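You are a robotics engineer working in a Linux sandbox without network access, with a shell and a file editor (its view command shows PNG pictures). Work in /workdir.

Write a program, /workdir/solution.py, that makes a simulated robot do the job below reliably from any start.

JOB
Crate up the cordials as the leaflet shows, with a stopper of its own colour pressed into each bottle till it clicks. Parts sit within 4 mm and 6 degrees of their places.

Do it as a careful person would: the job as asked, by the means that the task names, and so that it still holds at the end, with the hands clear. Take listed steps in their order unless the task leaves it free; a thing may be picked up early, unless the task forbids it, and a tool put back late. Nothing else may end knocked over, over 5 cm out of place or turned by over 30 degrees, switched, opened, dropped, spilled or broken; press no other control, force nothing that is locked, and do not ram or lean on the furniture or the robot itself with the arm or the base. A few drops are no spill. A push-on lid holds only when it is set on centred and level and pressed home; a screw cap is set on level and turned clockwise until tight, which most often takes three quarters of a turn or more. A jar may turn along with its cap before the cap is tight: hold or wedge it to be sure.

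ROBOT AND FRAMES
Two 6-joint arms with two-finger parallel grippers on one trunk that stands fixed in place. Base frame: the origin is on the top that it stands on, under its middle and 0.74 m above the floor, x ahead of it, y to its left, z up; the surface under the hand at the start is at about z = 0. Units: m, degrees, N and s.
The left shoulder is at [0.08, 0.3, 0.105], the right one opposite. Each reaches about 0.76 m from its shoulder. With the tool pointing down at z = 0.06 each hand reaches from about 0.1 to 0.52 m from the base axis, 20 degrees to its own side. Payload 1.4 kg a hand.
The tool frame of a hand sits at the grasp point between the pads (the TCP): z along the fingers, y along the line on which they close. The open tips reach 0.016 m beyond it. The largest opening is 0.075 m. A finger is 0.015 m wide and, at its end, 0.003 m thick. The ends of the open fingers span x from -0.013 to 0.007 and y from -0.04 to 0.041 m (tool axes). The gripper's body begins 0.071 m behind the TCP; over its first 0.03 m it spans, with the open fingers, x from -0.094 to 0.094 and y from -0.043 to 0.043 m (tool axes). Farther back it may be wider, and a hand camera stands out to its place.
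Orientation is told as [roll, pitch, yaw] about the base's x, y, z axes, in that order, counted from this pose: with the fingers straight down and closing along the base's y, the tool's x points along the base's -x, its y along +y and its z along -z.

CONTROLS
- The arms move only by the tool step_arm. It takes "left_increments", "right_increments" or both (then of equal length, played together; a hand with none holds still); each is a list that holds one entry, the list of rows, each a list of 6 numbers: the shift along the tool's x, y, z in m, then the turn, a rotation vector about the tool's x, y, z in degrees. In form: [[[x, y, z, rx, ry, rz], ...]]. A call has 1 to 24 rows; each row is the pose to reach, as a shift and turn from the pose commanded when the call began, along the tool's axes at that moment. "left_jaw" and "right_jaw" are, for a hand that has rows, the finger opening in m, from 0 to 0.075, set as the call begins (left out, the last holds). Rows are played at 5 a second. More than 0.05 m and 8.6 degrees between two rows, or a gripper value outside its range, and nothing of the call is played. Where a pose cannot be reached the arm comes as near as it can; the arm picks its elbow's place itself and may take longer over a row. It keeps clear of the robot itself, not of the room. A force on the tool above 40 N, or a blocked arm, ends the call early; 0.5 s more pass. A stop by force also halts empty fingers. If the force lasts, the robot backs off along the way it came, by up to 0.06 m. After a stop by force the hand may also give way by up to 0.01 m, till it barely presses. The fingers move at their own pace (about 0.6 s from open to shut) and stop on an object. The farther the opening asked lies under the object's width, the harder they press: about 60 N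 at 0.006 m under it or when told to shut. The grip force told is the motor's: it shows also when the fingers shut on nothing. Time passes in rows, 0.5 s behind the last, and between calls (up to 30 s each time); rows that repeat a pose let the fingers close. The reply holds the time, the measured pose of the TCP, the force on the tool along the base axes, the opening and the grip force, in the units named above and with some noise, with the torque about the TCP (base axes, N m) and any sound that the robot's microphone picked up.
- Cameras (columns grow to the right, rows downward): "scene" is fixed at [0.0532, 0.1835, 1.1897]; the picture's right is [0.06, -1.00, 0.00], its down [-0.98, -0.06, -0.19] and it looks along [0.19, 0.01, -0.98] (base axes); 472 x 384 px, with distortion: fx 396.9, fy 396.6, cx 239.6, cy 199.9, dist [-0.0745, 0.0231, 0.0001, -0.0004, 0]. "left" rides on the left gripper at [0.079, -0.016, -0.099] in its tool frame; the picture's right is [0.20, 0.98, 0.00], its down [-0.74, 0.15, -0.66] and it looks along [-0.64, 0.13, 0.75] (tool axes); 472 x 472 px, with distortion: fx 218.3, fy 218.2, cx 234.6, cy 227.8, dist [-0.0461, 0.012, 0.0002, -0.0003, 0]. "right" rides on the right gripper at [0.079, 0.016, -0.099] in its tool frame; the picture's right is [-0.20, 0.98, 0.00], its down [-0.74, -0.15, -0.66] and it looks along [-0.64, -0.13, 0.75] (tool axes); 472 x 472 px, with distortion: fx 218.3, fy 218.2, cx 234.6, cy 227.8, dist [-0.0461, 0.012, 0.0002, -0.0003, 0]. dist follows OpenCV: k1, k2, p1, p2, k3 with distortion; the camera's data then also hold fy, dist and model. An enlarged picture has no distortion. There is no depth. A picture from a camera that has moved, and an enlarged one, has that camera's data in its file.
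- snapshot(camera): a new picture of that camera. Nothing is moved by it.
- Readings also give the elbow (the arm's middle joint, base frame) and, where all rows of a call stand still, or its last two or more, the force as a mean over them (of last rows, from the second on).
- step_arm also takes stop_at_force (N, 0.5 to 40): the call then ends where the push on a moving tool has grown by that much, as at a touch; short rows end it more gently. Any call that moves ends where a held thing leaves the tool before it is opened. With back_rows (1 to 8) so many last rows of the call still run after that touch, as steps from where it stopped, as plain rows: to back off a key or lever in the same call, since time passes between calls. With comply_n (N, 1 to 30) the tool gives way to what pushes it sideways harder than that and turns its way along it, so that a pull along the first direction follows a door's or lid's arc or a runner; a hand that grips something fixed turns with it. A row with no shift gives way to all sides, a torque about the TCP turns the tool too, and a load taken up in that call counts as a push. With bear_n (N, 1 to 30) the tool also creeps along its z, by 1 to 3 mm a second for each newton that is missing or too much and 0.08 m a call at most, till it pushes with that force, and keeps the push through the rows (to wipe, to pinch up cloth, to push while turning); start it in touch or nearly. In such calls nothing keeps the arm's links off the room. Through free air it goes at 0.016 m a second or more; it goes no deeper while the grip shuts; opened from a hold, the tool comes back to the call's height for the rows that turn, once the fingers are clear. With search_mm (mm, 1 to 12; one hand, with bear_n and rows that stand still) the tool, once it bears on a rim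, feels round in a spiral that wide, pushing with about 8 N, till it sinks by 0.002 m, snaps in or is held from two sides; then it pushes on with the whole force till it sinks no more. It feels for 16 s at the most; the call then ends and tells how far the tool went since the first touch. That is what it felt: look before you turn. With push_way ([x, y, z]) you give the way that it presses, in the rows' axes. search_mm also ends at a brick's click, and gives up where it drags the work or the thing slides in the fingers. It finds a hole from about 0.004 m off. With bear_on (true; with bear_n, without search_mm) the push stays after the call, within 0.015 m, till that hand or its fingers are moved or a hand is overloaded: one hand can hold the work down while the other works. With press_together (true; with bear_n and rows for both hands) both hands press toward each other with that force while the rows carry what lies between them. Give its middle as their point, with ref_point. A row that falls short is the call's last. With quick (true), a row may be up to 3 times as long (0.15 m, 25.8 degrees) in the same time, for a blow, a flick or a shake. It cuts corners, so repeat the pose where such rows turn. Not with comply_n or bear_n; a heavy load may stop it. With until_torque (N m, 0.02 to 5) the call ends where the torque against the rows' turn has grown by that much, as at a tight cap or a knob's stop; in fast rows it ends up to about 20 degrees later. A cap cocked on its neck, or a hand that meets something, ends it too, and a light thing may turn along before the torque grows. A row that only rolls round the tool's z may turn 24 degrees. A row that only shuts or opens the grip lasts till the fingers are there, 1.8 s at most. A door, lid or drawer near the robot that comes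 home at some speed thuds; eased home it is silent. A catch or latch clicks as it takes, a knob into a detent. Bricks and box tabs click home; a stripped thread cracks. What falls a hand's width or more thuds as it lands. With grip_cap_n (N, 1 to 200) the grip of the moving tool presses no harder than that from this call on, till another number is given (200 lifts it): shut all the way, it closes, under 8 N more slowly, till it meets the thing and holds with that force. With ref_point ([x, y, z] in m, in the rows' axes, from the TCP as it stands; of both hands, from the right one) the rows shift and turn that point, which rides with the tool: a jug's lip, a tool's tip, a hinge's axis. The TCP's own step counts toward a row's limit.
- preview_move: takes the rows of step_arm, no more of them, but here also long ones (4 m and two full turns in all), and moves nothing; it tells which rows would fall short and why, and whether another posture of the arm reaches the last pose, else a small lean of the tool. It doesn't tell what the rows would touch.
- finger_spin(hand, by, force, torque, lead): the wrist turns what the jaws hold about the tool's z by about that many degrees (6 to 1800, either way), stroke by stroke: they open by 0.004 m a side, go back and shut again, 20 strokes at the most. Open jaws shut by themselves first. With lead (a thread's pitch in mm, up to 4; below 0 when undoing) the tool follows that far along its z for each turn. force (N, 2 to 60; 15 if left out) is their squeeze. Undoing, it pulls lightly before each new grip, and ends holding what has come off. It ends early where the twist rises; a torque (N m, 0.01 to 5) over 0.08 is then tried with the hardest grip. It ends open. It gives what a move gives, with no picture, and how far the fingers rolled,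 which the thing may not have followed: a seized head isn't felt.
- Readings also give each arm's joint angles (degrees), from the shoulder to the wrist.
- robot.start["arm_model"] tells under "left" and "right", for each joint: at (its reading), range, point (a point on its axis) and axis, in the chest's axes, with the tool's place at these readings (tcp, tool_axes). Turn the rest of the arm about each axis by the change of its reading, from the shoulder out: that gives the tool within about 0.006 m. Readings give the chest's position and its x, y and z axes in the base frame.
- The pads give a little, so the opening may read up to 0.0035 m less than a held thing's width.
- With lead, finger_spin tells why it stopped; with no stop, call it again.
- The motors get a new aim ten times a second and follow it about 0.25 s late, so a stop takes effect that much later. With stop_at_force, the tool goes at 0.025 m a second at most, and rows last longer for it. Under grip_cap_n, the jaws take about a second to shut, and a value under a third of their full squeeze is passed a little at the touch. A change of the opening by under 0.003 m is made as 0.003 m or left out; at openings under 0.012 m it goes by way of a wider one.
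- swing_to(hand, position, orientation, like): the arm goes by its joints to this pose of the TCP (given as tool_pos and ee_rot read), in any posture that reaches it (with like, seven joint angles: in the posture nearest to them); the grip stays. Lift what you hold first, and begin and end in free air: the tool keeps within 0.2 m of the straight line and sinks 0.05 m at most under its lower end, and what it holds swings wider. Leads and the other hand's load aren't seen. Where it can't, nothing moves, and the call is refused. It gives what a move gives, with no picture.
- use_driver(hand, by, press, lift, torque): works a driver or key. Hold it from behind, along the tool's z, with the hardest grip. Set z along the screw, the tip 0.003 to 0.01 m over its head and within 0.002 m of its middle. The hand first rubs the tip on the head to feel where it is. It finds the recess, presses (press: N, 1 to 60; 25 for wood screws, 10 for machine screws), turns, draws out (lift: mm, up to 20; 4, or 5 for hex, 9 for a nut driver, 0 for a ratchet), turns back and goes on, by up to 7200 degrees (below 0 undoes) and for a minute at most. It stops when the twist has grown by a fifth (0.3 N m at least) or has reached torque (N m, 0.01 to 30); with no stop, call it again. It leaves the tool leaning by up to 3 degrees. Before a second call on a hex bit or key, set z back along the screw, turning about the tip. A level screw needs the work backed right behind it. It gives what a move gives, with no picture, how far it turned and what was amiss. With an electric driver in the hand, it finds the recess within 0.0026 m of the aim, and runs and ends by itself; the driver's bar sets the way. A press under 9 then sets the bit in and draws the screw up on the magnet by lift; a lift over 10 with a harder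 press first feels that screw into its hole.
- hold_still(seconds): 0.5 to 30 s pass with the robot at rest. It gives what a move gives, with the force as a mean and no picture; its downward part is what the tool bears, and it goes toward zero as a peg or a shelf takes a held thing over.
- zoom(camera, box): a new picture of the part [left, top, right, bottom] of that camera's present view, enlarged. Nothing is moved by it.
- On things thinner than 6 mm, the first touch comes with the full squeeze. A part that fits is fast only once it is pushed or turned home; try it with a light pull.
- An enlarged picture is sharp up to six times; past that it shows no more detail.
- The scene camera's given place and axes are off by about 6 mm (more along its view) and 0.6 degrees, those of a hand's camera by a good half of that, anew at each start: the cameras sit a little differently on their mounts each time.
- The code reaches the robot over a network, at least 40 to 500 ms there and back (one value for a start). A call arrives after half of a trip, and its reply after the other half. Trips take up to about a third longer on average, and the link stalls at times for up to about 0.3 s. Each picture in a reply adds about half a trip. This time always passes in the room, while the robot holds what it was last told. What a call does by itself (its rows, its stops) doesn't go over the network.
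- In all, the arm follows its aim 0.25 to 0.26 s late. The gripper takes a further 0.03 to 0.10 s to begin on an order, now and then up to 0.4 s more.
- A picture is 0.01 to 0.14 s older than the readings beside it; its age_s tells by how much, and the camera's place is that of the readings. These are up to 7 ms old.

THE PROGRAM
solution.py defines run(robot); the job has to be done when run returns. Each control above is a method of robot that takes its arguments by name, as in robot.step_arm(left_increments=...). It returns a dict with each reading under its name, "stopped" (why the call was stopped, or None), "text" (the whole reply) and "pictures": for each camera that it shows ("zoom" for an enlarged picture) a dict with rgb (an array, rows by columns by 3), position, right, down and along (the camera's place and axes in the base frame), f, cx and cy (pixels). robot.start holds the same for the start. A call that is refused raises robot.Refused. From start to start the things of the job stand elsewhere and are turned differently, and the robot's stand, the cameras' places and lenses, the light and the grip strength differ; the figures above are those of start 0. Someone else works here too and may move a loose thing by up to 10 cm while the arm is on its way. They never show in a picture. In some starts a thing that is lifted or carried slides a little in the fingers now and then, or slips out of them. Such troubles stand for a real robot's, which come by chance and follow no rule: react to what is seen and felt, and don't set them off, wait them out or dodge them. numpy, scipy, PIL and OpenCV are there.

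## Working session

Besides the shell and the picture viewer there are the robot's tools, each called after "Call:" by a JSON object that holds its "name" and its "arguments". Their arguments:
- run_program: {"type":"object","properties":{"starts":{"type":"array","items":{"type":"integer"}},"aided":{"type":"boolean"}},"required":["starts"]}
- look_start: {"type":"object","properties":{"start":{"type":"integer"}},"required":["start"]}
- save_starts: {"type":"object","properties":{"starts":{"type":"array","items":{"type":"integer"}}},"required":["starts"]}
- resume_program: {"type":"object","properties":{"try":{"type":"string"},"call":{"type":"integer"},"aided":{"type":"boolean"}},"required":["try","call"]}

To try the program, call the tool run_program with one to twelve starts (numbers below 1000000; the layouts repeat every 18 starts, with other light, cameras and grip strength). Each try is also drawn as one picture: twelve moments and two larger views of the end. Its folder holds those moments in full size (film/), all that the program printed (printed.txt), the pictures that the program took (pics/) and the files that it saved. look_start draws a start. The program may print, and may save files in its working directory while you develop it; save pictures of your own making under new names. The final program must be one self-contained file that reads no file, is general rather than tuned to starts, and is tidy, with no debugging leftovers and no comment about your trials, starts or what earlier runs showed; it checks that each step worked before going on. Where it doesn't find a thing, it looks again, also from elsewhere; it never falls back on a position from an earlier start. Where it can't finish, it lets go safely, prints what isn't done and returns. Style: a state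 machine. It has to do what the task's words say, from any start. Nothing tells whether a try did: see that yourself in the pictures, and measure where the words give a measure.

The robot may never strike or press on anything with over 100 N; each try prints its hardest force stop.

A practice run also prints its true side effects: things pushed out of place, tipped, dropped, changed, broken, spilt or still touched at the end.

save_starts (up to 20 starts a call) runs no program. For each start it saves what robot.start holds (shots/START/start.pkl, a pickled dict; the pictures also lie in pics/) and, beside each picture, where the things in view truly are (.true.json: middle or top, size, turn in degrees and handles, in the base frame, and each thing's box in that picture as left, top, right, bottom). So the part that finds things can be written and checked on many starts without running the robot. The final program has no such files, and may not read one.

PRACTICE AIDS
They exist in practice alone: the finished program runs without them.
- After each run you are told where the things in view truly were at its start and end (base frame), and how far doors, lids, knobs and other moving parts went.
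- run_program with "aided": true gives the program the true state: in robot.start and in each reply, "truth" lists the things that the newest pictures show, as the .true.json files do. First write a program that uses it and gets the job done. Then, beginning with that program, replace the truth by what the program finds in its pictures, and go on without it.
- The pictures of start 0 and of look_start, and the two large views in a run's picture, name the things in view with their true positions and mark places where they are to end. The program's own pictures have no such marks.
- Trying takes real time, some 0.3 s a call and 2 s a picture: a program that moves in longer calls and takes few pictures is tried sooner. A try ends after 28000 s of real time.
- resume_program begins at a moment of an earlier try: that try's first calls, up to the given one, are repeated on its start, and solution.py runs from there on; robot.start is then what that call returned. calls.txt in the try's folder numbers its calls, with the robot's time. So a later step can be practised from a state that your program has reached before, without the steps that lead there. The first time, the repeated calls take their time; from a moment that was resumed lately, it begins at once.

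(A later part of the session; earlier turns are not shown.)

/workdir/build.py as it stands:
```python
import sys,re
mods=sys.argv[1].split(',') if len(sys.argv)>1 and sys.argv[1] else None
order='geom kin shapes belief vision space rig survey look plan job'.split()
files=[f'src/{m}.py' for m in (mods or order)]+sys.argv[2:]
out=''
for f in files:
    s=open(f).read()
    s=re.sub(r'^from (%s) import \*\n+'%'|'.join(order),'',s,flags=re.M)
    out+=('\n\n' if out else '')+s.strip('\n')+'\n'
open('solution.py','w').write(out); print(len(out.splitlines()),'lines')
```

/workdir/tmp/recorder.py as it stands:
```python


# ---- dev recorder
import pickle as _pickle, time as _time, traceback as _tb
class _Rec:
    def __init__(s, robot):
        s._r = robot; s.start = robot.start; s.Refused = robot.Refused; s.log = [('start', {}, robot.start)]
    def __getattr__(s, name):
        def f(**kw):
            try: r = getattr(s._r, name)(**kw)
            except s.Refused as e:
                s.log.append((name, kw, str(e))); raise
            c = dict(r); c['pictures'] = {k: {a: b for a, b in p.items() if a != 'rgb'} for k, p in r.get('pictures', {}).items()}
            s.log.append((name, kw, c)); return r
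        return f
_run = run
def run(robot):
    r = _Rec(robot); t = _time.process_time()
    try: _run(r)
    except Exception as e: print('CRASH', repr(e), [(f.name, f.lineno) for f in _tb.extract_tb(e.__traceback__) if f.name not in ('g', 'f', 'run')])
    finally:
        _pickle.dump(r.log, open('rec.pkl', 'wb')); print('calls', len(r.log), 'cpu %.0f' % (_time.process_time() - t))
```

```bash
cd /workdir && cat src/job.py
```

```text
from plan import *

# ---------------------------------------------------------------- the job


class Place(Spot):
    """Where a part belongs, and the part once it is there."""

    def __init__(self, kind, flavour, local, bearer, entries):
        super().__init__(local, bearer, entries)
        self.kind, self.flavour, self.thing, self.reseats = kind, flavour, None, 0
        self.name = f"{flavour} {kind}" if flavour else kind

    def seats(self, thing):
        """Whether a thing is seen to sit in this place."""
        T, leeway = inv(self.pose) @ thing.pose, 1 + 0.3 * self.reseats
        shift = apply(T, UP * thing.shape.height / 2) - UP * thing.shape.height / 2
        return norm(shift[:2]) < 0.004 * leeway and shift[2] < 0.003 * leeway and tilt_of(T) < 5 * DEG


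class Job:
    """The state machine: each state does one step, checks it, and returns the next state.

    prepare > search > choose > approach > reach > grasp > lift > carry > align > lower > (press) > release > verify,
    and on with choose till inspect > report. The crate goes grasp > draw > release. A trouble leads to recover, and
    too many in a row lead to give_up.
    """
    MOST_TROUBLES, MOST_LEGS = 9, 80
    MOST_PUSH = {"long divider": 9, "short divider": 9, "bottle": 5, "stopper": 5}
    SNAP_PUSHES = (20, 28, 36, 44, 52)

    def __init__(self, robot):
        self.rig = Rig(robot)
        self.survey, self.pilot = Survey(self.rig), Pilot(self.rig)
        self.lookout = Lookout(self.rig, self.pilot, self.survey)
        self.crate, self.crate_home = self.survey.crate, None
        self.stages, self.leg, self.legs, self.troubles = [], None, 0, 0

    def run(self):
        state = self.prepare
        while state:
            try:
                state = state()
            except (Trouble, ValueError, IndexError) as trouble:
                print(f"Trouble: {trouble}.")
                self.troubles += 1
                if self.troubles < self.MOST_TROUBLES:
                    state = self.recover
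                else:
                    state = self.give_up if self.troubles < self.MOST_TROUBLES + 3 else self.report

    # -- getting to know the table

    def prepare(self):
        for arm in self.rig.arms.values():
            self.pilot.rise(arm)
        return self.search

    def search(self):
        """Looks for all that is missing. A missing stopper does not hold up the steps before its own."""
        crate_sought = not self.crate.found
        self.lookout.hunt()
        if crate_sought and self.crate.found:
            self.crate_home = self.crate.pose
            self.stages = self.stages or self.lay_out()
        missing = [thing.name for thing in self.survey.missing() if thing.kind != "stopper"]
        if missing:
            raise Trouble("not found: " + ", ".join(missing))
        if self.leg and self.leg.arm.load:
            self.aim_leg()
            self.post_other_arm(self.leg.arm.joints)
            return self.carry
        return self.choose

    def lay_out(self):
        """The places in the leaflet's order. The row that is farther from the nearer arm is the back row."""
        crate = self.crate
        foot = min((arm.foot.value[:3, 3] for arm in self.rig.arms.values()), key=lambda p: norm(p - crate.middle))
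        far_x, far_y = np.where(apply(inv(crate.pose), foot)[:2] > 0, -1, 1)
        wall, slot = Crate.height - Crate.floor, Divider.height - Divider.slot_end
        stages = [[Place("long divider", None, pose(UP * Crate.floor), crate, (wall,))],
                  [Place("short divider", None, flat_pose(side * Crate.row, 0, np.pi / 2, Crate.floor), crate,
                         (Divider.height, wall, slot)) for side in (far_x, -far_x)]]
        for row in (far_y, -far_y):
            stages.append([Place("bottle", ("apple", "rhubarb", "plum")[k * row],
                                 pose((k * Crate.pitch, row * Crate.row, Crate.floor)), crate, (Divider.height, wall))
                           for k in (far_x, 0, -far_x)])
        return stages + [[Place("stopper", cell.flavour, pose(UP * 0.1505), None, (Stopper.plug,))
                          for cell in stages[2] + stages[3]]]

    def places(self):
        return [place for stage in self.stages for place in stage]

    # -- choosing the next move

    def candidates(self, place):
        """The parts that may go into a place: one that is there already, else all of its kind that are left."""
        used = [other.thing for other in self.places()]
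        things = [thing for thing in self.rig.known() if thing.name == place.name and thing not in used]
        return [thing for thing in things if norm((thing.pose - place.pose)[:3, 3]) < 0.025] or things

    def best_legs(self, place):
        """Legs for this place and for the next one of its kind, with the parts shared out in the cheapest way."""
        alike = [other for other in self.places() if other.name == place.name and not other.thing]
        places = sorted(alike, key=lambda other: other is not place)
        planners = [Planner(self.rig, thing) for thing in self.candidates(place)]
        legs = [[planner.first_leg(goal) for goal in places[:len(planners)]] for planner in planners]
        choices = [[row[0]] + other[1:] for row, other in zip(legs, legs[::-1])]
        return min(choices, key=lambda choice: (choice[0] is None, sum(map(price_of, choice))), default=[None])

    def packed_bottles(self):
        """Stand-ins for the bottles as they will be in the crate."""
        return [(Bottle(cell.flavour), cell.pose) for cell in self.stages[2] + self.stages[3]]

    def hemmed_stoppers(self):
        """The stoppers beside the crate, with the price of taking each now and once the bottles are in."""
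        for stopper in self.survey.stoppers:
            if stopper.known and stopper.bearer is None and norm(stopper.middle - self.crate.middle) < 0.2:
                planners = Planner(self.rig, stopper), Planner(self.rig, stopper, self.packed_bottles())
                yield stopper, *(min(planner.table(spot_of(stopper)).min(), NO_WAY) for planner in planners)

    def rescue_leg(self):
        """A leg that takes a stopper out into the open, before the bottles would bar the way to it."""
        for stopper, now, later in self.hemmed_stoppers():
            if later > now + 4:
                planner, packed = Planner(self.rig, stopper), Planner(self.rig, stopper, self.packed_bottles())
                spots = planner.free_spots(12, stopper.shape.rests[:1])
                spots.sort(key=lambda spot: spot.price + packed.table(spot).min() + planner.table(spot).min())
                return next(filter(None, map(planner.first_leg, spots[:3])), None)
        return None

    def crate_leg(self):
        """A short pull on the crate that brings the dividers' places and the stoppers within easy reach."""
        crate, now = self.crate, self.crate.pose
        places = {place.name: place for place in self.stages[0] + self.stages[1] if not place.thing}.values()

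        def price(T):
            crate.place.value = T
            prices = [price_of(leg) for place in places for leg in self.best_legs(place)]
            prices += [min(early + 4, later) for _, early, later in self.hemmed_stoppers()]
            crate.place.value = now
            return sum(max(price - 3, 0) for price in prices)

        least, best, planner = price(now) - 2.5, None, Planner(self.rig, crate)
        shifts = np.r_[np.zeros((1, 3)), circle(0.037, 0, np.radians([180, 135, -135, 90, -90, 0])),
                       circle(0.024, 0, np.radians([0, 90, 180, 270]))]
        turns = turn(2, np.radians([0, 12, -12, 23, -23]))
        for T in [pose(shift) @ self.crate_home @ turned for turned in turns for shift in shifts]:
            way = [now @ twist(untwist(inv(now) @ T) * share) for share in (0.35, 0.7, 1)]
            if least > 0 and min(map(planner.room, way)) > min(0.012, planner.room(now) - 0.002):
                cost = price(T)
                leg = planner.first_leg(Spot(T)) if cost < least else None
                if leg and cost + max(leg.price - 4, 0) < least:
                    least, best = cost + max(leg.price - 4, 0) - 0.3, leg
        return best

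    def choose(self):
        """Plans the next leg of the first stage that is not complete."""
        for cell, mouth in zip(self.stages[2] + self.stages[3], self.stages[4]):
            mouth.bearer = cell.thing
        wanting = next(filter(None, ([place for place in stage if not place.thing] for stage in self.stages)), None)
        if self.leg and self.leg.failures:
            self.leg.thing.failed_ways.append((self.leg.arm, self.leg.hold))
        self.leg, self.legs = None, self.legs + 1
        if not wanting:
            return self.inspect
        if self.legs > self.MOST_LEGS:
            return self.give_up
        if "divider" in wanting[0].kind:
            self.leg = self.crate_leg()
        if wanting[0].kind != "stopper":
            self.leg = self.leg or self.rescue_leg()
        for place in sorted(wanting, key=lambda place: place.reseats * place.in_neck):
            self.leg = self.leg or self.best_legs(place)[0]
        if not self.leg:
            for thing in self.candidates(wanting[0]):
                if thing.bearer is None:
                    self.survey.lose(thing)
            raise Trouble(f"no way is found to bring the {wanting[0].name} to its place")
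        return self.approach

    # -- taking a thing

    def taking_pose(self, height=0.0):
        """The tool's pose with the fingers round the thing, or so high above that."""
        return lifted(self.leg.thing.pose @ self.leg.taking @ self.leg.hold.tool, height)

    def setting_pose(self, height=0.0):
        """The tool's pose with the thing at its target, or so high above that."""
        leg = self.leg
        tool = inv(leg.thing.place.value) if leg.arm.load else leg.hold.tool
        return lifted(leg.target.pose @ leg.setting @ leg.slant @ tool, height)

    def target_points(self):
        """The corners of a box about the place where the held thing enters its target."""
        target, span = self.leg.target, np.array([-1, 1]) * (0.02 if self.leg.thing.kind == "stopper" else 0.04)
        return apply(target.pose, corners(span, span, target.rise + span / 2))

    def post_other_arm(self, *postures):
        """Has the other arm watch the target, clear of these postures and of the way on from the last of them."""
        leg, arm = self.leg, self.leg.arm
        goal = arm.posture_for(self.setting_pose(leg.target.rise))
        busy = np.r_[postures, np.linspace(postures[-1], goal, 5)]
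        self.lookout.stand_by(self.rig.other(arm), busy, self.target_points(), sample_points(leg.thing))

    def approach(self):
        """Brings the hand over the thing, and looks on the way whether anything has been moved."""
        leg, arm = self.leg, self.leg.arm
        hover = arm.posture_for(self.taking_pose(HOVER))
        over = self.pilot.overhead(arm, hover)
        self.post_other_arm(arm.joints, over, hover)
        self.pilot.fly(arm, over, leg.hold.opening)
        if not self.lookout.all_in_place(("scene", arm.hand)):
            return self.search
        if self.has_moved():
            return self.choose
        self.pilot.go(arm, hover)
        return self.reach

    def has_moved(self):
        """Whether the thing is no longer as the leg was planned for."""
        change = untwist(inv(self.leg.planned) @ self.leg.thing.pose)
        return norm(change[:3]) > 0.012 or norm(change[3:]) > 12 * DEG

    def reach(self):
        """From just above the thing, makes sure of it and puts the fingers round it."""
        arm, thing = self.leg.arm, self.leg.thing
        if sum(self.lookout.look([thing], (arm.hand, "scene"), thorough=True)[thing]) <= 0:
            self.survey.lose(thing.root)
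            raise Trouble(f"the {thing.name} is not where it was")
        if self.has_moved():
            return self.choose
        arm.settle(self.taking_pose(HOVER), tolerance=0.002)
        arm.glide(self.taking_pose(), 0.008)
        if sum(self.lookout.look([thing], (arm.hand,))[thing]) < 0 or arm.distance_to(self.taking_pose()) > 0.015:
            raise Trouble(f"the {thing.name} is not between the fingers")
        arm.settle(self.taking_pose(), tolerance=0.001)
        if arm.distance_to(self.taking_pose()) > 0.006:
            raise Trouble(f"the fingers do not get round the {thing.name}")
        return self.grasp

    def grasp(self):
        """Shuts the fingers, and checks the grip by their opening."""
        leg, arm, thing, hold = self.leg, self.leg.arm, self.leg.thing, self.leg.hold
        pads = pose(apply(inv(hold.tool), hold.point))
        off = untwist(inv(arm.pose @ pads) @ self.taking_pose() @ pads) * [1, 0, 1, 0, 1, 0]
        arm.grip(0.0)
        if abs(arm.jaw - hold.width + 0.001) > min(0.005, 0.45 * hold.width):
            raise Trouble(f"the fingers did not close on the {thing.name}")
        thing.put(arm.pose @ pads @ twist(off) @ inv(pads) @ inv(hold.tool),
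                  spread([0.0015, 0.0003, 0.0015], np.radians([0.7, 2, 0.7])), arm, arm.pose @ pads)
        arm.load, arm.held_width, self.rig.heard = thing, arm.jaw, ""
        if leg.source.in_neck and leg.source.bearer is leg.target.bearer and tilt_of(thing.pose) < 10 * DEG:
            leg.setting = turn(2, yaw_of(inv(leg.target.pose) @ thing.pose))
            return self.lower
        return self.draw if thing is self.crate else self.lift

    def draw(self):
        """Draws the crate over the table."""
        arm, rim = self.leg.arm, apply(self.crate.place.value, corners((-0.09, 0.09), (0,), (Crate.height,)))
        for _ in range(3):
            arm.glide(self.setting_pose(), 0.006)
            self.lookout.look([self.crate], (arm.hand, "scene"))
            if norm(arm.miss(self.setting_pose(), rim)).max() < 0.004:
                break
        self.leg.target = Spot(flat_pose(*self.crate.pose[:2, 3], yaw_of(self.crate.pose)))
        return self.release

    def lift(self):
        """Lifts the held thing clear of the spot that it is at, and checks how it is held."""
        leg, arm, thing = self.leg, self.leg.arm, self.leg.thing
        spot = min((leg.source, leg.target), key=lambda spot: norm((spot.pose - thing.pose)[:2, 3]))
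        lack = (spot.pose - thing.pose)[2, 3] + spot.rise + 0.006
        arm.glide(lifted(arm.pose, np.clip(lack, 0.002, 0.1)), 0.008, push=0, learn=0)
        verdicts = self.lookout.look([thing], CAMERAS if leg.failures else (arm.hand, "scene"))[thing]
        if sum(verdicts) < 0 and not leg.retreats:
            raise Trouble(f"the {thing.name} is not seen in the fingers")
        if thing.kind == "bottle" and spot is leg.source and leg.slide > 0.008:
            print(f"The {thing.name} has slid in the fingers and is taken anew.")
            leg.target, leg.setting, leg.slant = leg.source, leg.taking, np.eye(4)
            return self.lower
        return self.carry if self.lookout.all_in_place(("scene",)) and self.crate.found else self.search

    # -- setting a thing down

    def aim_leg(self):
        """Aims the held thing at its target or, where that has proved too hard, at any spot that takes it."""
        leg, planner = self.leg, Planner(self.rig, self.leg.thing)
        if leg.retreats or not planner.redirect(leg, [leg.target]):
            leg.failures = max(leg.failures, leg.MOST_FAILURES)
            if not planner.redirect(leg, [leg.source] + planner.free_spots(24, leg.thing.shape.rests[:2])):
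                raise Trouble(f"the {leg.thing.name} can't be set down as it is held")

    def carry(self):
        leg, arm = self.leg, self.leg.arm
        self.aim_leg()
        postures = self.pilot.space(arm).solve(self.setting_pose(leg.target.rise + np.array([0.012, 0.006, 0])))
        self.pilot.go(arm, postures[np.isnan(postures[:, 0]).argmin()])
        return self.align

    def key_points(self):
        """The points of the held thing that have to be in line, in the tool's frame."""
        half = getattr(self.leg.thing.shape, "half", 0.0)
        return apply(self.leg.thing.place.value, [(-half, 0, 0), (half, 0, 0)])

    def height(self):
        """How far the held thing is above its target."""
        return self.leg.arm.miss(self.setting_pose(), self.key_points())[:, 2].mean()

    def align(self):
        """Measures the held thing against its target, and corrects till it is right above it."""
        leg, arm, bearer = self.leg, self.leg.arm, self.leg.target.bearer
        if not self.lookout.all_in_place(("scene",) if bearer else ("scene", arm.hand)):
            return self.search
        for _ in range(4):
            X = np.r_[sample_points(leg.thing), self.target_points()]
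            verdicts = self.lookout.look([leg.thing] + [bearer] * bool(bearer), (arm.hand, OTHER[arm.hand], "scene"), X)
            if bearer and sum(verdicts[bearer]) + sum(verdicts[bearer.root]) < 0:
                self.survey.lose(bearer.root)
                return self.search
            miss = arm.miss(self.setting_pose(leg.target.rise), self.key_points())
            if norm(miss[:, :2]).max() > 0.025:
                raise Trouble(f"the {leg.thing.name} is far off its target")
            arm.settle(self.setting_pose(leg.target.rise), self.key_points())
            if norm(miss).max() < 0.003:
                break
        return self.lower

    def lower(self):
        """Lowers the held thing step by step. Where it is held up, it is by turns pushed a little and aimed anew."""
        leg, arm, points = self.leg, self.leg.arm, self.key_points()
        wanted = lowest = self.height()
        tries, aside = 0, np.eye(4)
        for _ in range(45):
            height, off = self.height(), norm(arm.miss(aside @ self.setting_pose(), points)[:, :2].mean(0))
            lowest, tries = (height, 0) if height < lowest - 0.005 else (lowest, tries)
            if tries > 6 or height < -0.008:
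                break
            if height - wanted < 0.005:  # it follows: go on, in short steps past each entry
                wanted = min(wanted, height + 0.002)
                entry = max(entry for entry in (*leg.target.entries, 0.0, -1.0) if entry - 0.004 < wanted)
                wanted = max(wanted - 0.024, min(entry + 0.003, wanted - 0.005)) if entry >= 0 else wanted - 0.005
                in_the_open = wanted > leg.target.entries[0]
                arm.glide(aside @ self.setting_pose(wanted), 0.006, learn=0.5 * in_the_open, push=0)
            elif height < (0.03 if leg.retreats and not leg.target.bearer else 0.007):  # it has landed
                arm.glide(self.setting_pose(height - 0.002), learn=0, push=5)
                return self.press if leg.target.in_neck and leg.finishes else self.release
            elif arm.push == 0 and off < 0.0025:  # it is held up though in line
                wanted, push = height - 0.007, min(1 + 1.5 * tries, self.MOST_PUSH[leg.thing.kind])
                arm.glide(aside @ self.setting_pose(wanted), 0.006, learn=0, push=push)
            else:
                wanted, tries = height + 0.005, tries + 1
                aside = pose(circle(0.002 * (tries > 1), 0, np.array([2.4 * tries]))[0])
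                arm.glide(aside @ self.setting_pose(wanted), learn=0, push=0)
                arm.settle(aside @ self.setting_pose(wanted), points, 0.001)
                wanted = self.height()
        raise Trouble(f"the {leg.thing.name} does not go into its place")

    def press(self):
        """Presses a stopper harder and harder till it snaps in."""
        arm = self.leg.arm
        try:
            for push in self.SNAP_PUSHES:
                if not self.rig.heard:
                    arm.pulse(self.setting_pose(self.height()), push)
        except Trouble:
            if arm.lost_load:
                raise
        return self.release

    def release(self):
        leg, arm, thing = self.leg, self.leg.arm, self.leg.thing
        arm.let_go(leg.hold.opening)
        thing.bearer = leg.target.bearer
        self.survey.suppose(thing, leg.target.pose @ leg.setting, 0.6)
        arm.glide(lifted(arm.pose, HOVER), 0.01, learn=0)
        return self.verify

    def verify(self):
        """Checks that the thing sits in its place; for a stopper, that it has clicked."""
        arm, thing, target = self.leg.arm, self.leg.thing, self.leg.target
        if sum(self.lookout.look([thing], (arm.hand, OTHER[arm.hand], "scene"), thorough=True)[thing]) < 0:
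            self.survey.lose(thing)
            raise Trouble(f"the {thing.name} is not seen where it was set down")
        if isinstance(target, Place) and self.leg.finishes:
            if not (self.rig.heard if target.in_neck else target.seats(thing)):
                target.reseats += 1
                raise Trouble(f"the {thing.name} " + ("did not click" if target.in_neck else "does not sit right"))
            thing.seat(target.local[2, 3])
            target.thing, self.troubles = thing, 0
        return self.choose

    # -- when a step has failed

    def recover(self):
        """Goes on with what is still held, else frees the hand."""
        leg = self.leg
        if leg is None:
            return self.search
        arm, leg.failures = leg.arm, leg.failures + 1
        if arm.load and not arm.lost_load and arm.load is not self.crate:
            return self.lift
        dropped = arm.load
        if dropped:
            self.survey.lose(dropped)
        arm.let_go(max(leg.hold.opening, arm.jaw))
        self.pilot.climb(arm)
        if dropped:
            return self.trace
        return self.search if self.survey.missing() else self.choose

    def trace(self):
        """Looks whether what has slipped out came down on the leg's target or source."""
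        leg, thing = self.leg, self.leg.thing
        for spot, turned in ((leg.target, leg.setting), (leg.source, leg.taking)):
            if spot.bearer:
                thing.bearer = spot.bearer
                self.survey.suppose(thing, spot.pose @ turned, 1)
                if sum(self.lookout.look([thing], CAMERAS)[thing]) > 0:
                    return self.choose
                thing.bearer, thing.found = None, False
        return self.search

    # -- the end

    def withdraw(self):
        for arm in self.rig.arms.values():
            self.pilot.fly(arm, HOME + np.eye(6)[0] * SIDE[arm.hand] * 15 * DEG)

    def inspect(self):
        """Takes the hands away and looks the crate over."""
        self.withdraw()
        verdicts = self.lookout.look([place.thing for place in self.places()], CAMERAS)
        for place in self.places():
            if sum(verdicts[place.thing]) < 0:
                place.thing = None
        return self.report

    def give_up(self):
        """Sets down what is held right where it is, and takes the hands away."""
        for arm in self.rig.arms.values():
            wanted = arm.pose
            while arm.load and not arm.lost_load and (arm.pose - wanted)[2, 3] < 0.007:
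                wanted = lifted(wanted, -0.005)
                arm.glide(wanted, learn=0, push=0)
            if arm.load:
                self.survey.lose(arm.load)
                arm.let_go(self.leg.hold.opening)
                self.pilot.rise(arm)
        self.withdraw()
        return self.report

    def report(self):
        undone = [place.name for place in self.places() if not place.thing] if self.stages else ["everything"]
        print(f"Not done: {', '.join(undone)}." if undone else "The crate is packed and all bottles are stoppered.")


def run(robot):
    Job(robot).run()
```

```bash
cd /workdir && grep -c truth solution.py; ./py build.py "" tmp/trace.py tmp/recorder.py && ./py -c "import solution" && df -h /workdir | tail -1 && du -sh runs
```

```text
0
2765 lines
/dev/vda        252G  5.7G   76G   7% /
4.2G	runs
```

Call:
{"name": "run_program", "arguments": {"starts": [72,73,74,75,76,77,78,79,80,81,82,83], "aided": true}}

```text
start 72: the program ran to its end; ended at 1640 s after 824 calls; force stops 0; side effects: none; picture: runs/022_start72/film.png
truly, at the start (base frame, m): cordial crate middle [0.383, 0.271, 0.037], turned 179.0 degrees; long divider middle [0.428, 0.452, 0.055], turned -93.0 degrees; short divider middle [0.328, 0.458, 0.055], turned -93.0 degrees; short divider middle [0.378, 0.455, 0.055], turned -93.0 degrees; plum cordial bottle middle [0.214, -0.163, 0.083], turned -20.0 degrees; apple cordial bottle middle [0.1, 0.021, 0.083], turned -135.0 degrees; rhubarb cordial bottle middle [0.593, -0.038, 0.083], turned 143.0 degrees; rhubarb cordial bottle middle [0.47, 0.134, 0.083], turned 7.0 degrees; apple cordial bottle middle [0.272, -0.002, 0.083], turned -7.0 degrees; plum cordial bottle middle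 [0.392, -0.018, 0.083], turned -65.0 degrees; purple stopper middle [0.453, -0.163, 0.015], turned 54.0 degrees; yellow stopper middle [0.577, 0.251, 0.015], turned 136.0 degrees; pink stopper middle [0.201, -0.06, 0.015], turned 162.0 degrees; pink stopper middle [0.393, 0.102, 0.015], turned 147.0 degrees; yellow stopper middle [0.488, 0.398, 0.015], turned 92.0 degrees; purple stopper middle [0.163, 0.24, 0.015], turned -171.0 degrees
truly, at the end (base frame, m): cordial crate middle [0.385, 0.25, 0.037], turned 179.0 degrees; long divider middle [0.385, 0.25, 0.051], turned 179.0 degrees; short divider middle [0.414, 0.25, 0.051], turned 89.0 degrees; short divider middle [0.355, 0.25, 0.051], turned 89.0 degrees; plum cordial bottle middle [0.441, 0.221, 0.091], turned 39.0 degrees; apple cordial bottle middle [0.385, 0.222, 0.091], turned -69.0 degrees; rhubarb cordial bottle middle [0.445, 0.278, 0.091], turned 126.0 degrees; rhubarb cordial bottle middle [0.325, 0.221, 0.091], turned -14.0 degrees; apple cordial bottle middle [0.386, 0.279, 0.091], turned -2.0 degrees; plum cordial bottle middle [0.327, 0.28, 0.091], turned -61.0 degrees; purple stopper middle [0.441, 0.221, 0.174], turned 123.0 degrees; yellow stopper middle [0.386, 0.279, 0.174], turned 67.0 degrees; pink stopper middle [0.445, 0.278, 0.174], turned -169.0 degrees; pink stopper middle [0.325, 0.221, 0.174], turned 149.0 degrees; yellow stopper middle [0.385, 0.222, 0.174], turned 50.0 degrees; purple stopper middle [0.327, 0.28, 0.174], turned 58.0 degrees
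Trouble: the left arm was stopped.
The crate is packed and all bottles are stoppered.
pictures 305 time 1639.6 rss 280
calls 825 cpu 139

start 73: the program ran to its end; ended at 1716 s after 918 calls; force stops 0; side effects: none; picture: runs/022_start73/film.png
truly, at the start (base frame, m): cordial crate middle [0.56, 0.034, 0.037], turned -166.0 degrees; long divider middle [0.406, 0.42, 0.055], turned -65.0 degrees; short divider middle [0.316, 0.378, 0.055], turned -65.0 degrees; short divider middle [0.361, 0.399, 0.055], turned -65.0 degrees; plum cordial bottle middle [0.263, -0.191, 0.083], turned -106.0 degrees; apple cordial bottle middle [0.568, -0.125, 0.083], turned 112.0 degrees; rhubarb cordial bottle middle [0.362, -0.265, 0.083], turned -24.0 degrees; rhubarb cordial bottle middle [0.373, 0.035, 0.083], turned -49.0 degrees; apple cordial bottle middle [0.131, -0.028, 0.083], turned -126.0 degrees; plum cordial bottle middle [0.481, -0.148, 0.083], turned 63.0 degrees; purple stopper middle [0.16, -0.277, 0.015], turned 21.0 degrees; yellow stopper middle [0.346, 0.221, 0.015], turned -139.0 degrees; pink stopper middle [0.129, 0.055, 0.015], turned 87.0 degrees; pink stopper middle [0.346, -0.083, 0.015], turned -52.0 degrees; yellow stopper middle [0.343, 0.165, 0.015], turned -177.0 degrees; purple stopper middle [0.391, 0.157, 0.015], turned 84.0 degrees
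truly, at the end (base frame, m): cordial crate middle [0.528, 0.036, 0.037], turned -142.0 degrees; long divider middle [0.529, 0.036, 0.051], turned 38.0 degrees; short divider middle [0.505, 0.018, 0.051], turned -47.0 degrees; short divider middle [0.552, 0.054, 0.051], turned -50.0 degrees; plum cordial bottle middle [0.462, 0.023, 0.091], turned -51.0 degrees; apple cordial bottle middle [0.549, 0.014, 0.091], turned 130.0 degrees; rhubarb cordial bottle middle [0.5, -0.022, 0.091], turned 2.0 degrees; rhubarb cordial bottle middle [0.557, 0.093, 0.091], turned -32.0 degrees; apple cordial bottle middle [0.509, 0.059, 0.091], turned -55.0 degrees; plum cordial bottle middle [0.593, 0.049, 0.091], turned 88.0 degrees; purple stopper middle [0.593, 0.049, 0.174], turned 127.0 degrees; yellow stopper middle [0.509, 0.059, 0.174], turned -157.0 degrees; pink stopper middle [0.5, -0.022, 0.174], turned 36.0 degrees; pink stopper middle [0.557, 0.093, 0.174], turned -24.0 degrees; yellow stopper middle [0.549, 0.014, 0.174], turned -171.0 degrees; purple stopper middle [0.462, 0.023, 0.174], turned 74.0 degrees
Trouble: the rhubarb bottle does not sit right.
The crate is packed and all bottles are stoppered.
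pictures 344 time 1716.4 rss 288
calls 919 cpu 237

start 74: the program ran to its end; ended at 1564 s after 773 calls; force stops 0; side effects: none; picture: runs/022_start74/film.png
truly, at the start (base frame, m): cordial crate middle [0.388, -0.073, 0.037], turned 99.0 degrees; long divider middle [0.439, 0.304, 0.055], turned -70.0 degrees; short divider middle [0.345, 0.269, 0.055], turned -70.0 degrees; short divider middle [0.392, 0.287, 0.055], turned -70.0 degrees; plum cordial bottle middle [0.346, -0.46, 0.083], turned 76.0 degrees; apple cordial bottle middle [0.576, -0.144, 0.083], turned -29.0 degrees; rhubarb cordial bottle middle [0.351, -0.255, 0.083], turned -6.0 degrees; rhubarb cordial bottle middle [0.25, -0.198, 0.026], turned 115.0 degrees; apple cordial bottle middle [0.448, -0.277, 0.083], turned -99.0 degrees; plum cordial bottle middle [0.141, -0.114, 0.083], turned 48.0 degrees; purple stopper middle [0.447, 0.088, 0.015], turned -89.0 degrees; yellow stopper middle [0.38, 0.087, 0.015], turned -172.0 degrees; pink stopper middle [0.57, 0.044, 0.015], turned 38.0 degrees; pink stopper middle [0.325, 0.082, 0.015], turned 136.0 degrees; yellow stopper middle [0.185, -0.017, 0.015], turned 134.0 degrees; purple stopper middle [0.13, 0.105, 0.015], turned 98.0 degrees
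truly, at the end (base frame, m): cordial crate middle [0.388, -0.073, 0.037], turned 99.0 degrees; long divider middle [0.387, -0.073, 0.051], turned -81.0 degrees; short divider middle [0.383, -0.044, 0.051], turned 9.0 degrees; short divider middle [0.392, -0.103, 0.051], turned 9.0 degrees; plum cordial bottle middle [0.368, -0.135, 0.091], turned 167.0 degrees; apple cordial bottle middle [0.418, -0.067, 0.091], turned 3.0 degrees; rhubarb cordial bottle middle [0.425, -0.126, 0.091], turned 44.0 degrees; rhubarb cordial bottle middle [0.35, -0.018, 0.091], turned -177.0 degrees; apple cordial bottle middle [0.359, -0.076, 0.091], turned -47.0 degrees; plum cordial bottle middle [0.409, -0.01, 0.091], turned 20.0 degrees; purple stopper middle [0.409, -0.01, 0.174], turned -74.0 degrees; yellow stopper middle [0.359, -0.076, 0.174], turned -148.0 degrees; pink stopper middle [0.425, -0.126, 0.174], turned 9.0 degrees; pink stopper middle [0.35, -0.018, 0.174], turned 135.0 degrees; yellow stopper middle [0.418, -0.067, 0.174], turned 143.0 degrees; purple stopper middle [0.368, -0.135, 0.174], turned 62.0 degrees
Trouble: the rhubarb bottle is far off its target.
The crate is packed and all bottles are stoppered.
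pictures 300 time 1563.5 rss 283
calls 774 cpu 127

start 75: the program ran to its end; ended at 1859 s after 812 calls; force stops 0; side effects: none; picture: runs/022_start75/film.png
truly, at the start (base frame, m): cordial crate middle [0.401, 0.018, 0.037], turned -92.0 degrees; long divider middle [0.379, 0.263, 0.055], turned -99.0 degrees; short divider middle [0.28, 0.278, 0.055], turned -99.0 degrees; short divider middle [0.329, 0.271, 0.055], turned -99.0 degrees; plum cordial bottle middle [0.246, -0.396, 0.083], turned 153.0 degrees; apple cordial bottle middle [0.548, -0.347, 0.083], turned -73.0 degrees; rhubarb cordial bottle middle [0.334, -0.351, 0.083], turned -154.0 degrees; rhubarb cordial bottle middle [0.561, -0.081, 0.083], turned -121.0 degrees; apple cordial bottle middle [0.111, -0.151, 0.083], turned 9.0 degrees; plum cordial bottle middle [0.621, -0.218, 0.083], turned 95.0 degrees; yellow stopper middle [0.203, 0.017, 0.015], turned 98.0 degrees; pink stopper middle [0.424, -0.195, 0.015], turned -91.0 degrees; pink stopper middle [0.331, -0.257, 0.015], turned 17.0 degrees; yellow stopper middle [0.151, 0.053, 0.015], turned -19.0 degrees; purple stopper middle [0.459, 0.205, 0.015], turned 99.0 degrees; divider rack middle [0.329, 0.271, 0.013], turned -99.0 degrees
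truly, at the end (base frame, m): cordial crate middle [0.401, 0.019, 0.037], turned -92.0 degrees; long divider middle [0.4, 0.019, 0.051], turned 88.0 degrees; short divider middle [0.402, 0.048, 0.051], turned 178.0 degrees; short divider middle [0.399, -0.011, 0.051], turned 177.0 degrees; plum cordial bottle middle [0.434, 0.076, 0.091], turned 170.0 degrees; apple cordial bottle middle [0.37, 0.019, 0.091], turned -4.0 degrees; rhubarb cordial bottle middle [0.426, -0.042, 0.091], turned -105.0 degrees; rhubarb cordial bottle middle [0.374, 0.079, 0.091], turned -91.0 degrees; apple cordial bottle middle [0.428, 0.019, 0.091], turned 35.0 degrees; plum cordial bottle middle [0.368, -0.037, 0.091], turned 122.0 degrees; purple stopper middle [0.368, -0.037, 0.174], turned -100.0 degrees; yellow stopper middle [0.37, 0.019, 0.174], turned -7.0 degrees; pink stopper middle [0.426, -0.042, 0.174], turned -73.0 degrees; pink stopper middle [0.374, 0.079, 0.174], turned 66.0 degrees; yellow stopper middle [0.428, 0.019, 0.174], turned -18.0 degrees; purple stopper middle [0.434, 0.076, 0.174], turned 67.0 degrees
The crate is packed and all bottles are stoppered.
pictures 290 time 1858.6 rss 272
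calls 813 cpu 122

start 76: the program ran to its end; ended at 2430 s after 1269 calls; force stops 0; side effects: none; picture: runs/022_start76/film.png
truly, at the start (base frame, m): cordial crate middle [0.396, -0.118, 0.037], turned -123.0 degrees; long divider middle [0.496, 0.119, 0.055], turned -89.0 degrees; short divider middle [0.396, 0.117, 0.055], turned -89.0 degrees; short divider middle [0.446, 0.118, 0.055], turned -89.0 degrees; plum cordial bottle middle [0.224, -0.504, 0.083], turned -7.0 degrees; apple cordial bottle middle [0.396, -0.408, 0.083], turned -171.0 degrees; rhubarb cordial bottle middle [0.538, -0.524, 0.083], turned -10.0 degrees; rhubarb cordial bottle middle [0.544, -0.403, 0.083], turned 116.0 degrees; apple cordial bottle middle [0.232, -0.422, 0.083], turned -37.0 degrees; plum cordial bottle middle [0.341, -0.327, 0.083], turned 18.0 degrees; purple stopper middle [0.285, 0.116, 0.015], turned -33.0 degrees; yellow stopper middle [0.196, 0.044, 0.015], turned 91.0 degrees; pink stopper middle [0.164, -0.007, 0.015], turned 46.0 degrees; pink stopper middle [0.517, -0.325, 0.015], turned -89.0 degrees; purple stopper middle [0.539, -0.175, 0.015], turned 21.0 degrees; divider rack middle [0.446, 0.118, 0.013], turned -89.0 degrees
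truly, at the end (base frame, m): 
Trouble: the long divider is not where it was.
Trouble: the left arm was stopped.
Trouble: the left arm was stopped.
Trouble: the right arm was stopped.
Trouble: no way is found to bring the apple stopper to its place.
Trouble: no way is found to bring the apple stopper to its place.
Trouble: no way is found to bring the apple stopper to its place.
Trouble: no way is found to bring the apple stopper to its place.
Trouble: no way is found to bring the apple stopper to its place.
Trouble: no way is found to bring the apple stopper to its place.
Trouble: no way is found to bring the apple stopper to its place.
Trouble: the apple stopper is not where it was.
Trouble: the apple stopper is not where it was.
Not done: apple stopper.
pictures 591 time 2430.3 rss 356
calls 1270 cpu 258

start 77: the program ran to its end; ended at 1556 s after 858 calls; force stops 0; side effects: none; picture: runs/022_start77/film.png
truly, at the start (base frame, m): cordial crate middle [0.417, 0.127, 0.037], turned 164.0 degrees; long divider middle [0.47, 0.355, 0.055], turned -112.0 degrees; short divider middle [0.378, 0.393, 0.055], turned -112.0 degrees; short divider middle [0.424, 0.374, 0.055], turned -112.0 degrees; plum cordial bottle middle [0.473, -0.308, 0.083], turned -156.0 degrees; apple cordial bottle middle [0.388, -0.205, 0.083], turned -22.0 degrees; rhubarb cordial bottle middle [0.64, 0.094, 0.083], turned -67.0 degrees; rhubarb cordial bottle middle [0.146, -0.051, 0.083], turned -148.0 degrees; apple cordial bottle middle [0.433, -0.121, 0.083], turned 167.0 degrees; plum cordial bottle middle [0.281, -0.131, 0.083], turned -23.0 degrees; purple stopper middle [0.243, -0.294, 0.015], turned -167.0 degrees; yellow stopper middle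 [0.155, 0.341, 0.015], turned 54.0 degrees; pink stopper middle [0.192, 0.155, 0.013], turned -66.0 degrees; pink stopper middle [0.565, -0.132, 0.015], turned 78.0 degrees; yellow stopper middle [0.265, 0.385, 0.015], turned 14.0 degrees; purple stopper middle [0.341, -0.058, 0.015], turned -147.0 degrees
truly, at the end (base frame, m): cordial crate middle [0.383, 0.129, 0.037], turned 177.0 degrees; long divider middle [0.382, 0.129, 0.051], turned 177.0 degrees; short divider middle [0.412, 0.128, 0.051], turned 91.0 degrees; short divider middle [0.353, 0.131, 0.051], turned 90.0 degrees; plum cordial bottle middle [0.441, 0.099, 0.091], turned -103.0 degrees; apple cordial bottle middle [0.382, 0.101, 0.091], turned -1.0 degrees; rhubarb cordial bottle middle [0.445, 0.155, 0.091], turned -97.0 degrees; rhubarb cordial bottle middle [0.321, 0.102, 0.091], turned -105.0 degrees; apple cordial bottle middle [0.382, 0.158, 0.091], turned 161.0 degrees; plum cordial bottle middle [0.325, 0.161, 0.091], turned -6.0 degrees; purple stopper middle [0.441, 0.099, 0.174], turned -129.0 degrees; yellow stopper middle [0.382, 0.158, 0.174], turned 71.0 degrees; pink stopper middle [0.321, 0.102, 0.174], turned 149.0 degrees; pink stopper middle [0.445, 0.155, 0.174], turned 98.0 degrees; yellow stopper middle [0.382, 0.101, 0.174], turned -61.0 degrees; purple stopper middle [0.325, 0.161, 0.174], turned -139.0 degrees
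Trouble: the rhubarb stopper is not where it was.
The crate is packed and all bottles are stoppered.
pictures 338 time 1555.6 rss 306
calls 859 cpu 144

start 78: the program ran to its end; ended at 2440 s after 1302 calls; force stops 0; side effects: none; picture: runs/022_start78/film.png
truly, at the start (base frame, m): cordial crate middle [0.403, 0.201, 0.037], turned -89.0 degrees; long divider middle [0.4, 0.508, 0.055], turned -91.0 degrees; short divider middle [0.3, 0.51, 0.055], turned -91.0 degrees; short divider middle [0.35, 0.509, 0.055], turned -91.0 degrees; plum cordial bottle middle [0.311, -0.142, 0.083], turned -58.0 degrees; apple cordial bottle middle [0.249, 0.0, 0.083], turned 150.0 degrees; rhubarb cordial bottle middle [0.336, 0.035, 0.083], turned -151.0 degrees; rhubarb cordial bottle middle [0.119, 0.121, 0.083], turned -158.0 degrees; apple cordial bottle middle [0.162, -0.056, 0.083], turned -118.0 degrees; plum cordial bottle middle [0.524, 0.151, 0.083], turned 148.0 degrees; yellow stopper middle [0.609, 0.238, 0.015], turned 146.0 degrees; yellow stopper middle [0.192, 0.113, 0.015], turned -78.0 degrees; purple stopper middle [0.398, 0.375, 0.015], turned 164.0 degrees; stopper block middle [0.245, 0.2, 0.009], turned -90.0 degrees; divider rack middle [0.35, 0.509, 0.013], turned -91.0 degrees; leaflet middle [0.636, 0.52, 0.133], turned -90.0 degrees
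truly, at the end (base frame, m): cordial crate middle [0.404, 0.201, 0.037], turned -89.0 degrees; long divider middle [0.404, 0.201, 0.051], turned 91.0 degrees; short divider middle [0.403, 0.23, 0.051], turned -179.0 degrees; short divider middle [0.405, 0.171, 0.051], turned -179.0 degrees; plum cordial bottle middle [0.432, 0.26, 0.091], turned -48.0 degrees; apple cordial bottle middle [0.374, 0.2, 0.091], turned 177.0 degrees; rhubarb cordial bottle middle [0.436, 0.141, 0.091], turned -129.0 degrees; rhubarb cordial bottle middle [0.375, 0.258, 0.091], turned -124.0 degrees; apple cordial bottle middle [0.434, 0.199, 0.091], turned -91.0 degrees; plum cordial bottle middle [0.376, 0.14, 0.091], turned 130.0 degrees; purple stopper middle [0.432, 0.26, 0.174], turned 1.0 degrees; yellow stopper middle [0.614, 0.164, 0.015], turned -133.0 degrees; pink stopper middle [0.436, 0.141, 0.174], turned 125.0 degrees; pink stopper middle [0.375, 0.258, 0.174], turned 86.0 degrees; yellow stopper middle [0.434, 0.199, 0.174], turned -93.0 degrees; purple stopper middle [0.376, 0.14, 0.174], turned -145.0 degrees
Trouble: the apple stopper does not go into its place.
Trouble: the apple stopper does not go into its place.
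Trouble: the apple stopper does not go into its place.
Trouble: the apple stopper is not where it was.
Trouble: no way is found to bring the apple stopper to its place.
Trouble: the apple stopper is not between the fingers.
Trouble: no way is found to bring the apple stopper to its place.
Trouble: no way is found to bring the apple stopper to its place.
Trouble: no way is found to bring the apple stopper to its place.
Trouble: no way is found to bring the apple stopper to its place.
Trouble: no way is found to bring the apple stopper to its place.
Trouble: no way is found to bring the apple stopper to its place.
Trouble: no way is found to bring the apple stopper to its place.
Not done: apple stopper.
pictures 511 time 2439.8 rss 324
calls 1303 cpu 232

start 79: the program ran to its end; ended at 2346 s after 1295 calls; force stops 0; side effects: none; picture: runs/022_start79/film.png
truly, at the start (base frame, m): cordial crate middle [0.404, 0.23, 0.037], turned -82.0 degrees; long divider middle [0.444, 0.498, 0.055], turned -72.0 degrees; short divider middle [0.349, 0.466, 0.055], turned -72.0 degrees; short divider middle [0.397, 0.482, 0.055], turned -72.0 degrees; plum cordial bottle middle [0.233, -0.008, 0.083], turned 68.0 degrees; apple cordial bottle middle [0.379, -0.222, 0.083], turned 143.0 degrees; rhubarb cordial bottle middle [0.238, -0.188, 0.083], turned 157.0 degrees; rhubarb cordial bottle middle [0.648, 0.084, 0.083], turned -101.0 degrees; apple cordial bottle middle [0.106, -0.063, 0.083], turned 142.0 degrees; plum cordial bottle middle [0.361, -0.024, 0.083], turned 83.0 degrees; purple stopper middle [0.179, 0.312, 0.015], turned -121.0 degrees; yellow stopper middle [0.345, 0.052, 0.015], turned -94.0 degrees; pink stopper middle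 [0.17, 0.077, 0.015], turned -168.0 degrees; pink stopper middle [0.294, 0.166, 0.013], turned -83.0 degrees; yellow stopper middle [0.556, 0.066, 0.015], turned 112.0 degrees; purple stopper middle [0.554, 0.136, 0.015], turned -116.0 degrees
truly, at the end (base frame, m): 
Trouble: the rhubarb stopper is not where it was.
Trouble: no way is found to bring the rhubarb stopper to its place.
Trouble: no way is found to bring the rhubarb stopper to its place.
Trouble: no way is found to bring the rhubarb stopper to its place.
Trouble: no way is found to bring the rhubarb stopper to its place.
Trouble: no way is found to bring the rhubarb stopper to its place.
Trouble: no way is found to bring the rhubarb stopper to its place.
Trouble: no way is found to bring the rhubarb stopper to its place.
Trouble: no way is found to bring the rhubarb stopper to its place.
Trouble: no way is found to bring the rhubarb stopper to its place.
Not done: rhubarb stopper.
pictures 584 time 2345.9 rss 303
calls 1296 cpu 225

start 80: the program ran to its end; ended at 1534 s after 792 calls; force stops 0; side effects: none; picture: runs/022_start80/film.png
truly, at the start (base frame, m): cordial crate middle [0.417, -0.04, 0.037], turned -9.0 degrees; long divider middle [0.259, 0.196, 0.055], turned -29.0 degrees; short divider middle [0.211, 0.108, 0.055], turned -29.0 degrees; short divider middle [0.235, 0.152, 0.055], turned -29.0 degrees; plum cordial bottle middle [0.688, -0.363, 0.083], turned 151.0 degrees; apple cordial bottle middle [0.751, -0.147, 0.083], turned -147.0 degrees; rhubarb cordial bottle middle [0.329, -0.441, 0.083], turned 147.0 degrees; rhubarb cordial bottle middle [0.532, -0.182, 0.083], turned -38.0 degrees; apple cordial bottle middle [0.514, -0.324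, 0.083], turned 99.0 degrees; plum cordial bottle middle [0.435, -0.473, 0.083], turned 157.0 degrees; purple stopper middle [0.461, -0.218, 0.015], turned 114.0 degrees; yellow stopper middle [0.202, -0.021, 0.015], turned -39.0 degrees; pink stopper middle [0.334, -0.304, 0.015], turned 130.0 degrees; pink stopper middle [0.586, 0.023, 0.015], turned 50.0 degrees; yellow stopper middle [0.114, -0.095, 0.015], turned -4.0 degrees; purple stopper middle [0.159, 0.025, 0.015], turned 16.0 degrees
truly, at the end (base frame, m): cordial crate middle [0.418, -0.039, 0.037], turned -9.0 degrees; long divider middle [0.419, -0.039, 0.051], turned -9.0 degrees; short divider middle [0.448, -0.044, 0.051], turned -100.0 degrees; short divider middle [0.389, -0.035, 0.051], turned -99.0 degrees; plum cordial bottle middle [0.473, -0.078, 0.091], turned -168.0 degrees; apple cordial bottle middle [0.414, -0.068, 0.091], turned -106.0 degrees; rhubarb cordial bottle middle [0.357, -0.058, 0.091], turned -142.0 degrees; rhubarb cordial bottle middle [0.482, -0.019, 0.091], turned -19.0 degrees; apple cordial bottle middle [0.422, -0.011, 0.091], turned 142.0 degrees; plum cordial bottle middle [0.365, 0.0, 0.091], turned -143.0 degrees; purple stopper middle [0.473, -0.078, 0.174], turned 133.0 degrees; yellow stopper middle [0.414, -0.068, 0.174], turned -77.0 degrees; pink stopper middle [0.357, -0.058, 0.174], turned 171.0 degrees; pink stopper middle [0.482, -0.019, 0.174], turned 72.0 degrees; yellow stopper middle [0.422, -0.011, 0.174], turned 39.0 degrees; purple stopper middle [0.365, 0.0, 0.174], turned -14.0 degrees
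Trouble: the apple bottle does not sit right.
The crate is packed and all bottles are stoppered.
pictures 284 time 1532.9 rss 281
calls 793 cpu 101

start 81: the program ran to its end; ended at 2038 s after 1078 calls; force stops 0; side effects: none; picture: runs/022_start81/film.png
truly, at the start (base frame, m): cordial crate middle [0.363, 0.199, 0.037], turned -85.0 degrees; long divider middle [0.464, 0.507, 0.055], turned -70.0 degrees; short divider middle [0.37, 0.473, 0.055], turned -70.0 degrees; short divider middle [0.417, 0.49, 0.055], turned -70.0 degrees; plum cordial bottle middle [0.105, 0.14, 0.083], turned 50.0 degrees; apple cordial bottle middle [0.375, -0.252, 0.083], turned -163.0 degrees; rhubarb cordial bottle middle [0.11, -0.015, 0.083], turned 41.0 degrees; rhubarb cordial bottle middle [0.321, 0.032, 0.083], turned 1.0 degrees; apple cordial bottle middle [0.327, -0.147, 0.083], turned -38.0 degrees; plum cordial bottle middle [0.416, -0.095, 0.083], turned 72.0 degrees; purple stopper middle [0.494, 0.061, 0.015], turned 87.0 degrees; yellow stopper middle [0.184, 0.217, 0.015], turned 11.0 degrees; pink stopper middle [0.466, 0.341, 0.015], turned 109.0 degrees; pink stopper middle [0.264, 0.407, 0.015], turned -166.0 degrees; yellow stopper middle [0.479, 0.152, 0.015], turned -57.0 degrees; purple stopper middle [0.525, 0.258, 0.015], turned -130.0 degrees
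truly, at the end (base frame, m): 
Trouble: the apple stopper is not where it was.
Trouble: no way is found to bring the apple stopper to its place.
Trouble: no way is found to bring the apple stopper to its place.
Trouble: no way is found to bring the apple stopper to its place.
Trouble: no way is found to bring the apple stopper to its place.
Trouble: no way is found to bring the apple stopper to its place.
Trouble: no way is found to bring the apple stopper to its place.
Trouble: no way is found to bring the apple stopper to its place.
Trouble: no way is found to bring the apple stopper to its place.
Trouble: no way is found to bring the apple stopper to its place.
Not done: apple stopper.
pictures 520 time 2037.8 rss 287
calls 1079 cpu 236

start 82: the program ran to its end; ended at 1349 s after 735 calls; force stops 0; side effects: none; picture: runs/022_start82/film.png
truly, at the start (base frame, m): cordial crate middle [0.365, 0.013, 0.037], turned -77.0 degrees; long divider middle [0.47, 0.29, 0.055], turned -70.0 degrees; short divider middle [0.376, 0.257, 0.055], turned -70.0 degrees; short divider middle [0.423, 0.274, 0.055], turned -70.0 degrees; plum cordial bottle middle [0.394, -0.242, 0.083], turned -8.0 degrees; apple cordial bottle middle [0.195, -0.207, 0.083], turned 33.0 degrees; rhubarb cordial bottle middle [0.58, -0.191, 0.083], turned 44.0 degrees; rhubarb cordial bottle middle [0.548, -0.28, 0.083], turned 84.0 degrees; apple cordial bottle middle [0.555, -0.103, 0.083], turned -150.0 degrees; plum cordial bottle middle [0.326, -0.374, 0.083], turned -40.0 degrees; purple stopper middle [0.241, -0.392, 0.015], turned 38.0 degrees; yellow stopper middle [0.21, 0.294, 0.015], turned -162.0 degrees; pink stopper middle [0.356, -0.127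, 0.015], turned -91.0 degrees; pink stopper middle [0.158, 0.018, 0.015], turned -15.0 degrees; yellow stopper middle [0.285, -0.216, 0.015], turned 22.0 degrees; purple stopper middle [0.2, 0.22, 0.015], turned 21.0 degrees
truly, at the end (base frame, m): cordial crate middle [0.366, 0.013, 0.037], turned -77.0 degrees; long divider middle [0.366, 0.012, 0.051], turned -77.0 degrees; short divider middle [0.372, -0.017, 0.051], turned 13.0 degrees; short divider middle [0.36, 0.04, 0.051], turned 13.0 degrees; plum cordial bottle middle [0.382, 0.075, 0.091], turned 17.0 degrees; apple cordial bottle middle [0.396, 0.017, 0.091], turned 57.0 degrees; rhubarb cordial bottle middle [0.325, 0.062, 0.091], turned 39.0 degrees; rhubarb cordial bottle middle [0.408, -0.037, 0.091], turned 102.0 degrees; apple cordial bottle middle [0.338, 0.004, 0.091], turned -124.0 degrees; plum cordial bottle middle [0.349, -0.052, 0.091], turned 16.0 degrees; purple stopper middle [0.349, -0.052, 0.174], turned 133.0 degrees; yellow stopper middle [0.396, 0.017, 0.174], turned 165.0 degrees; pink stopper middle [0.408, -0.037, 0.174], turned -148.0 degrees; pink stopper middle [0.325, 0.062, 0.174], turned 21.0 degrees; yellow stopper middle [0.338, 0.004, 0.174], turned 67.0 degrees; purple stopper middle [0.382, 0.075, 0.174], turned 7.0 degrees
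Trouble: the left arm was stopped.
The crate is packed and all bottles are stoppered.
pictures 270 time 1348.8 rss 271
calls 736 cpu 106

start 83: the program ran to its end; ended at 1445 s after 703 calls; force stops 0; side effects: none; picture: runs/022_start83/film.png
truly, at the start (base frame, m): cordial crate middle [0.398, 0.111, 0.037], turned -163.0 degrees; long divider middle [0.427, 0.33, 0.055], turned -104.0 degrees; short divider middle [0.33, 0.354, 0.055], turned -104.0 degrees; short divider middle [0.379, 0.342, 0.055], turned -104.0 degrees; plum cordial bottle middle [0.315, -0.198, 0.083], turned -136.0 degrees; apple cordial bottle middle [0.567, -0.269, 0.083], turned -46.0 degrees; rhubarb cordial bottle middle [0.4, -0.295, 0.083], turned 163.0 degrees; rhubarb cordial bottle middle [0.161, -0.066, 0.083], turned -50.0 degrees; apple cordial bottle middle [0.335, -0.1, 0.083], turned 65.0 degrees; plum cordial bottle middle [0.537, -0.077, 0.083], turned -50.0 degrees; purple stopper middle [0.31, -0.283, 0.015], turned -179.0 degrees; yellow stopper middle [0.165, 0.169, 0.015], turned -39.0 degrees; pink stopper middle [0.458, -0.039, 0.015], turned -67.0 degrees; pink stopper middle [0.139, 0.11, 0.015], turned 27.0 degrees; yellow stopper middle [0.236, -0.186, 0.015], turned 81.0 degrees; purple stopper middle [0.498, 0.332, 0.015], turned -93.0 degrees
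truly, at the end (base frame, m): cordial crate middle [0.398, 0.111, 0.037], turned -163.0 degrees; long divider middle [0.399, 0.112, 0.051], turned -163.0 degrees; short divider middle [0.37, 0.103, 0.051], turned 108.0 degrees; short divider middle [0.427, 0.12, 0.051], turned 108.0 degrees; plum cordial bottle middle [0.463, 0.098, 0.091], turned -93.0 degrees; apple cordial bottle middle [0.409, 0.085, 0.091], turned 8.0 degrees; rhubarb cordial bottle middle [0.352, 0.069, 0.091], turned -143.0 degrees; rhubarb cordial bottle middle [0.446, 0.156, 0.091], turned -16.0 degrees; apple cordial bottle middle [0.388, 0.138, 0.091], turned 94.0 degrees; plum cordial bottle middle [0.333, 0.123, 0.091], turned -47.0 degrees; purple stopper middle [0.333, 0.123, 0.174], turned -104.0 degrees; yellow stopper middle [0.409, 0.085, 0.174], turned -62.0 degrees; pink stopper middle [0.446, 0.156, 0.174], turned -63.0 degrees; pink stopper middle [0.352, 0.069, 0.174], turned 21.0 degrees; yellow stopper middle [0.388, 0.139, 0.174], turned 126.0 degrees; purple stopper middle [0.463, 0.098, 0.174], turned -118.0 degrees
The crate is packed and all bottles are stoppered.
pictures 262 time 1444.1 rss 292
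calls 704 cpu 101
```

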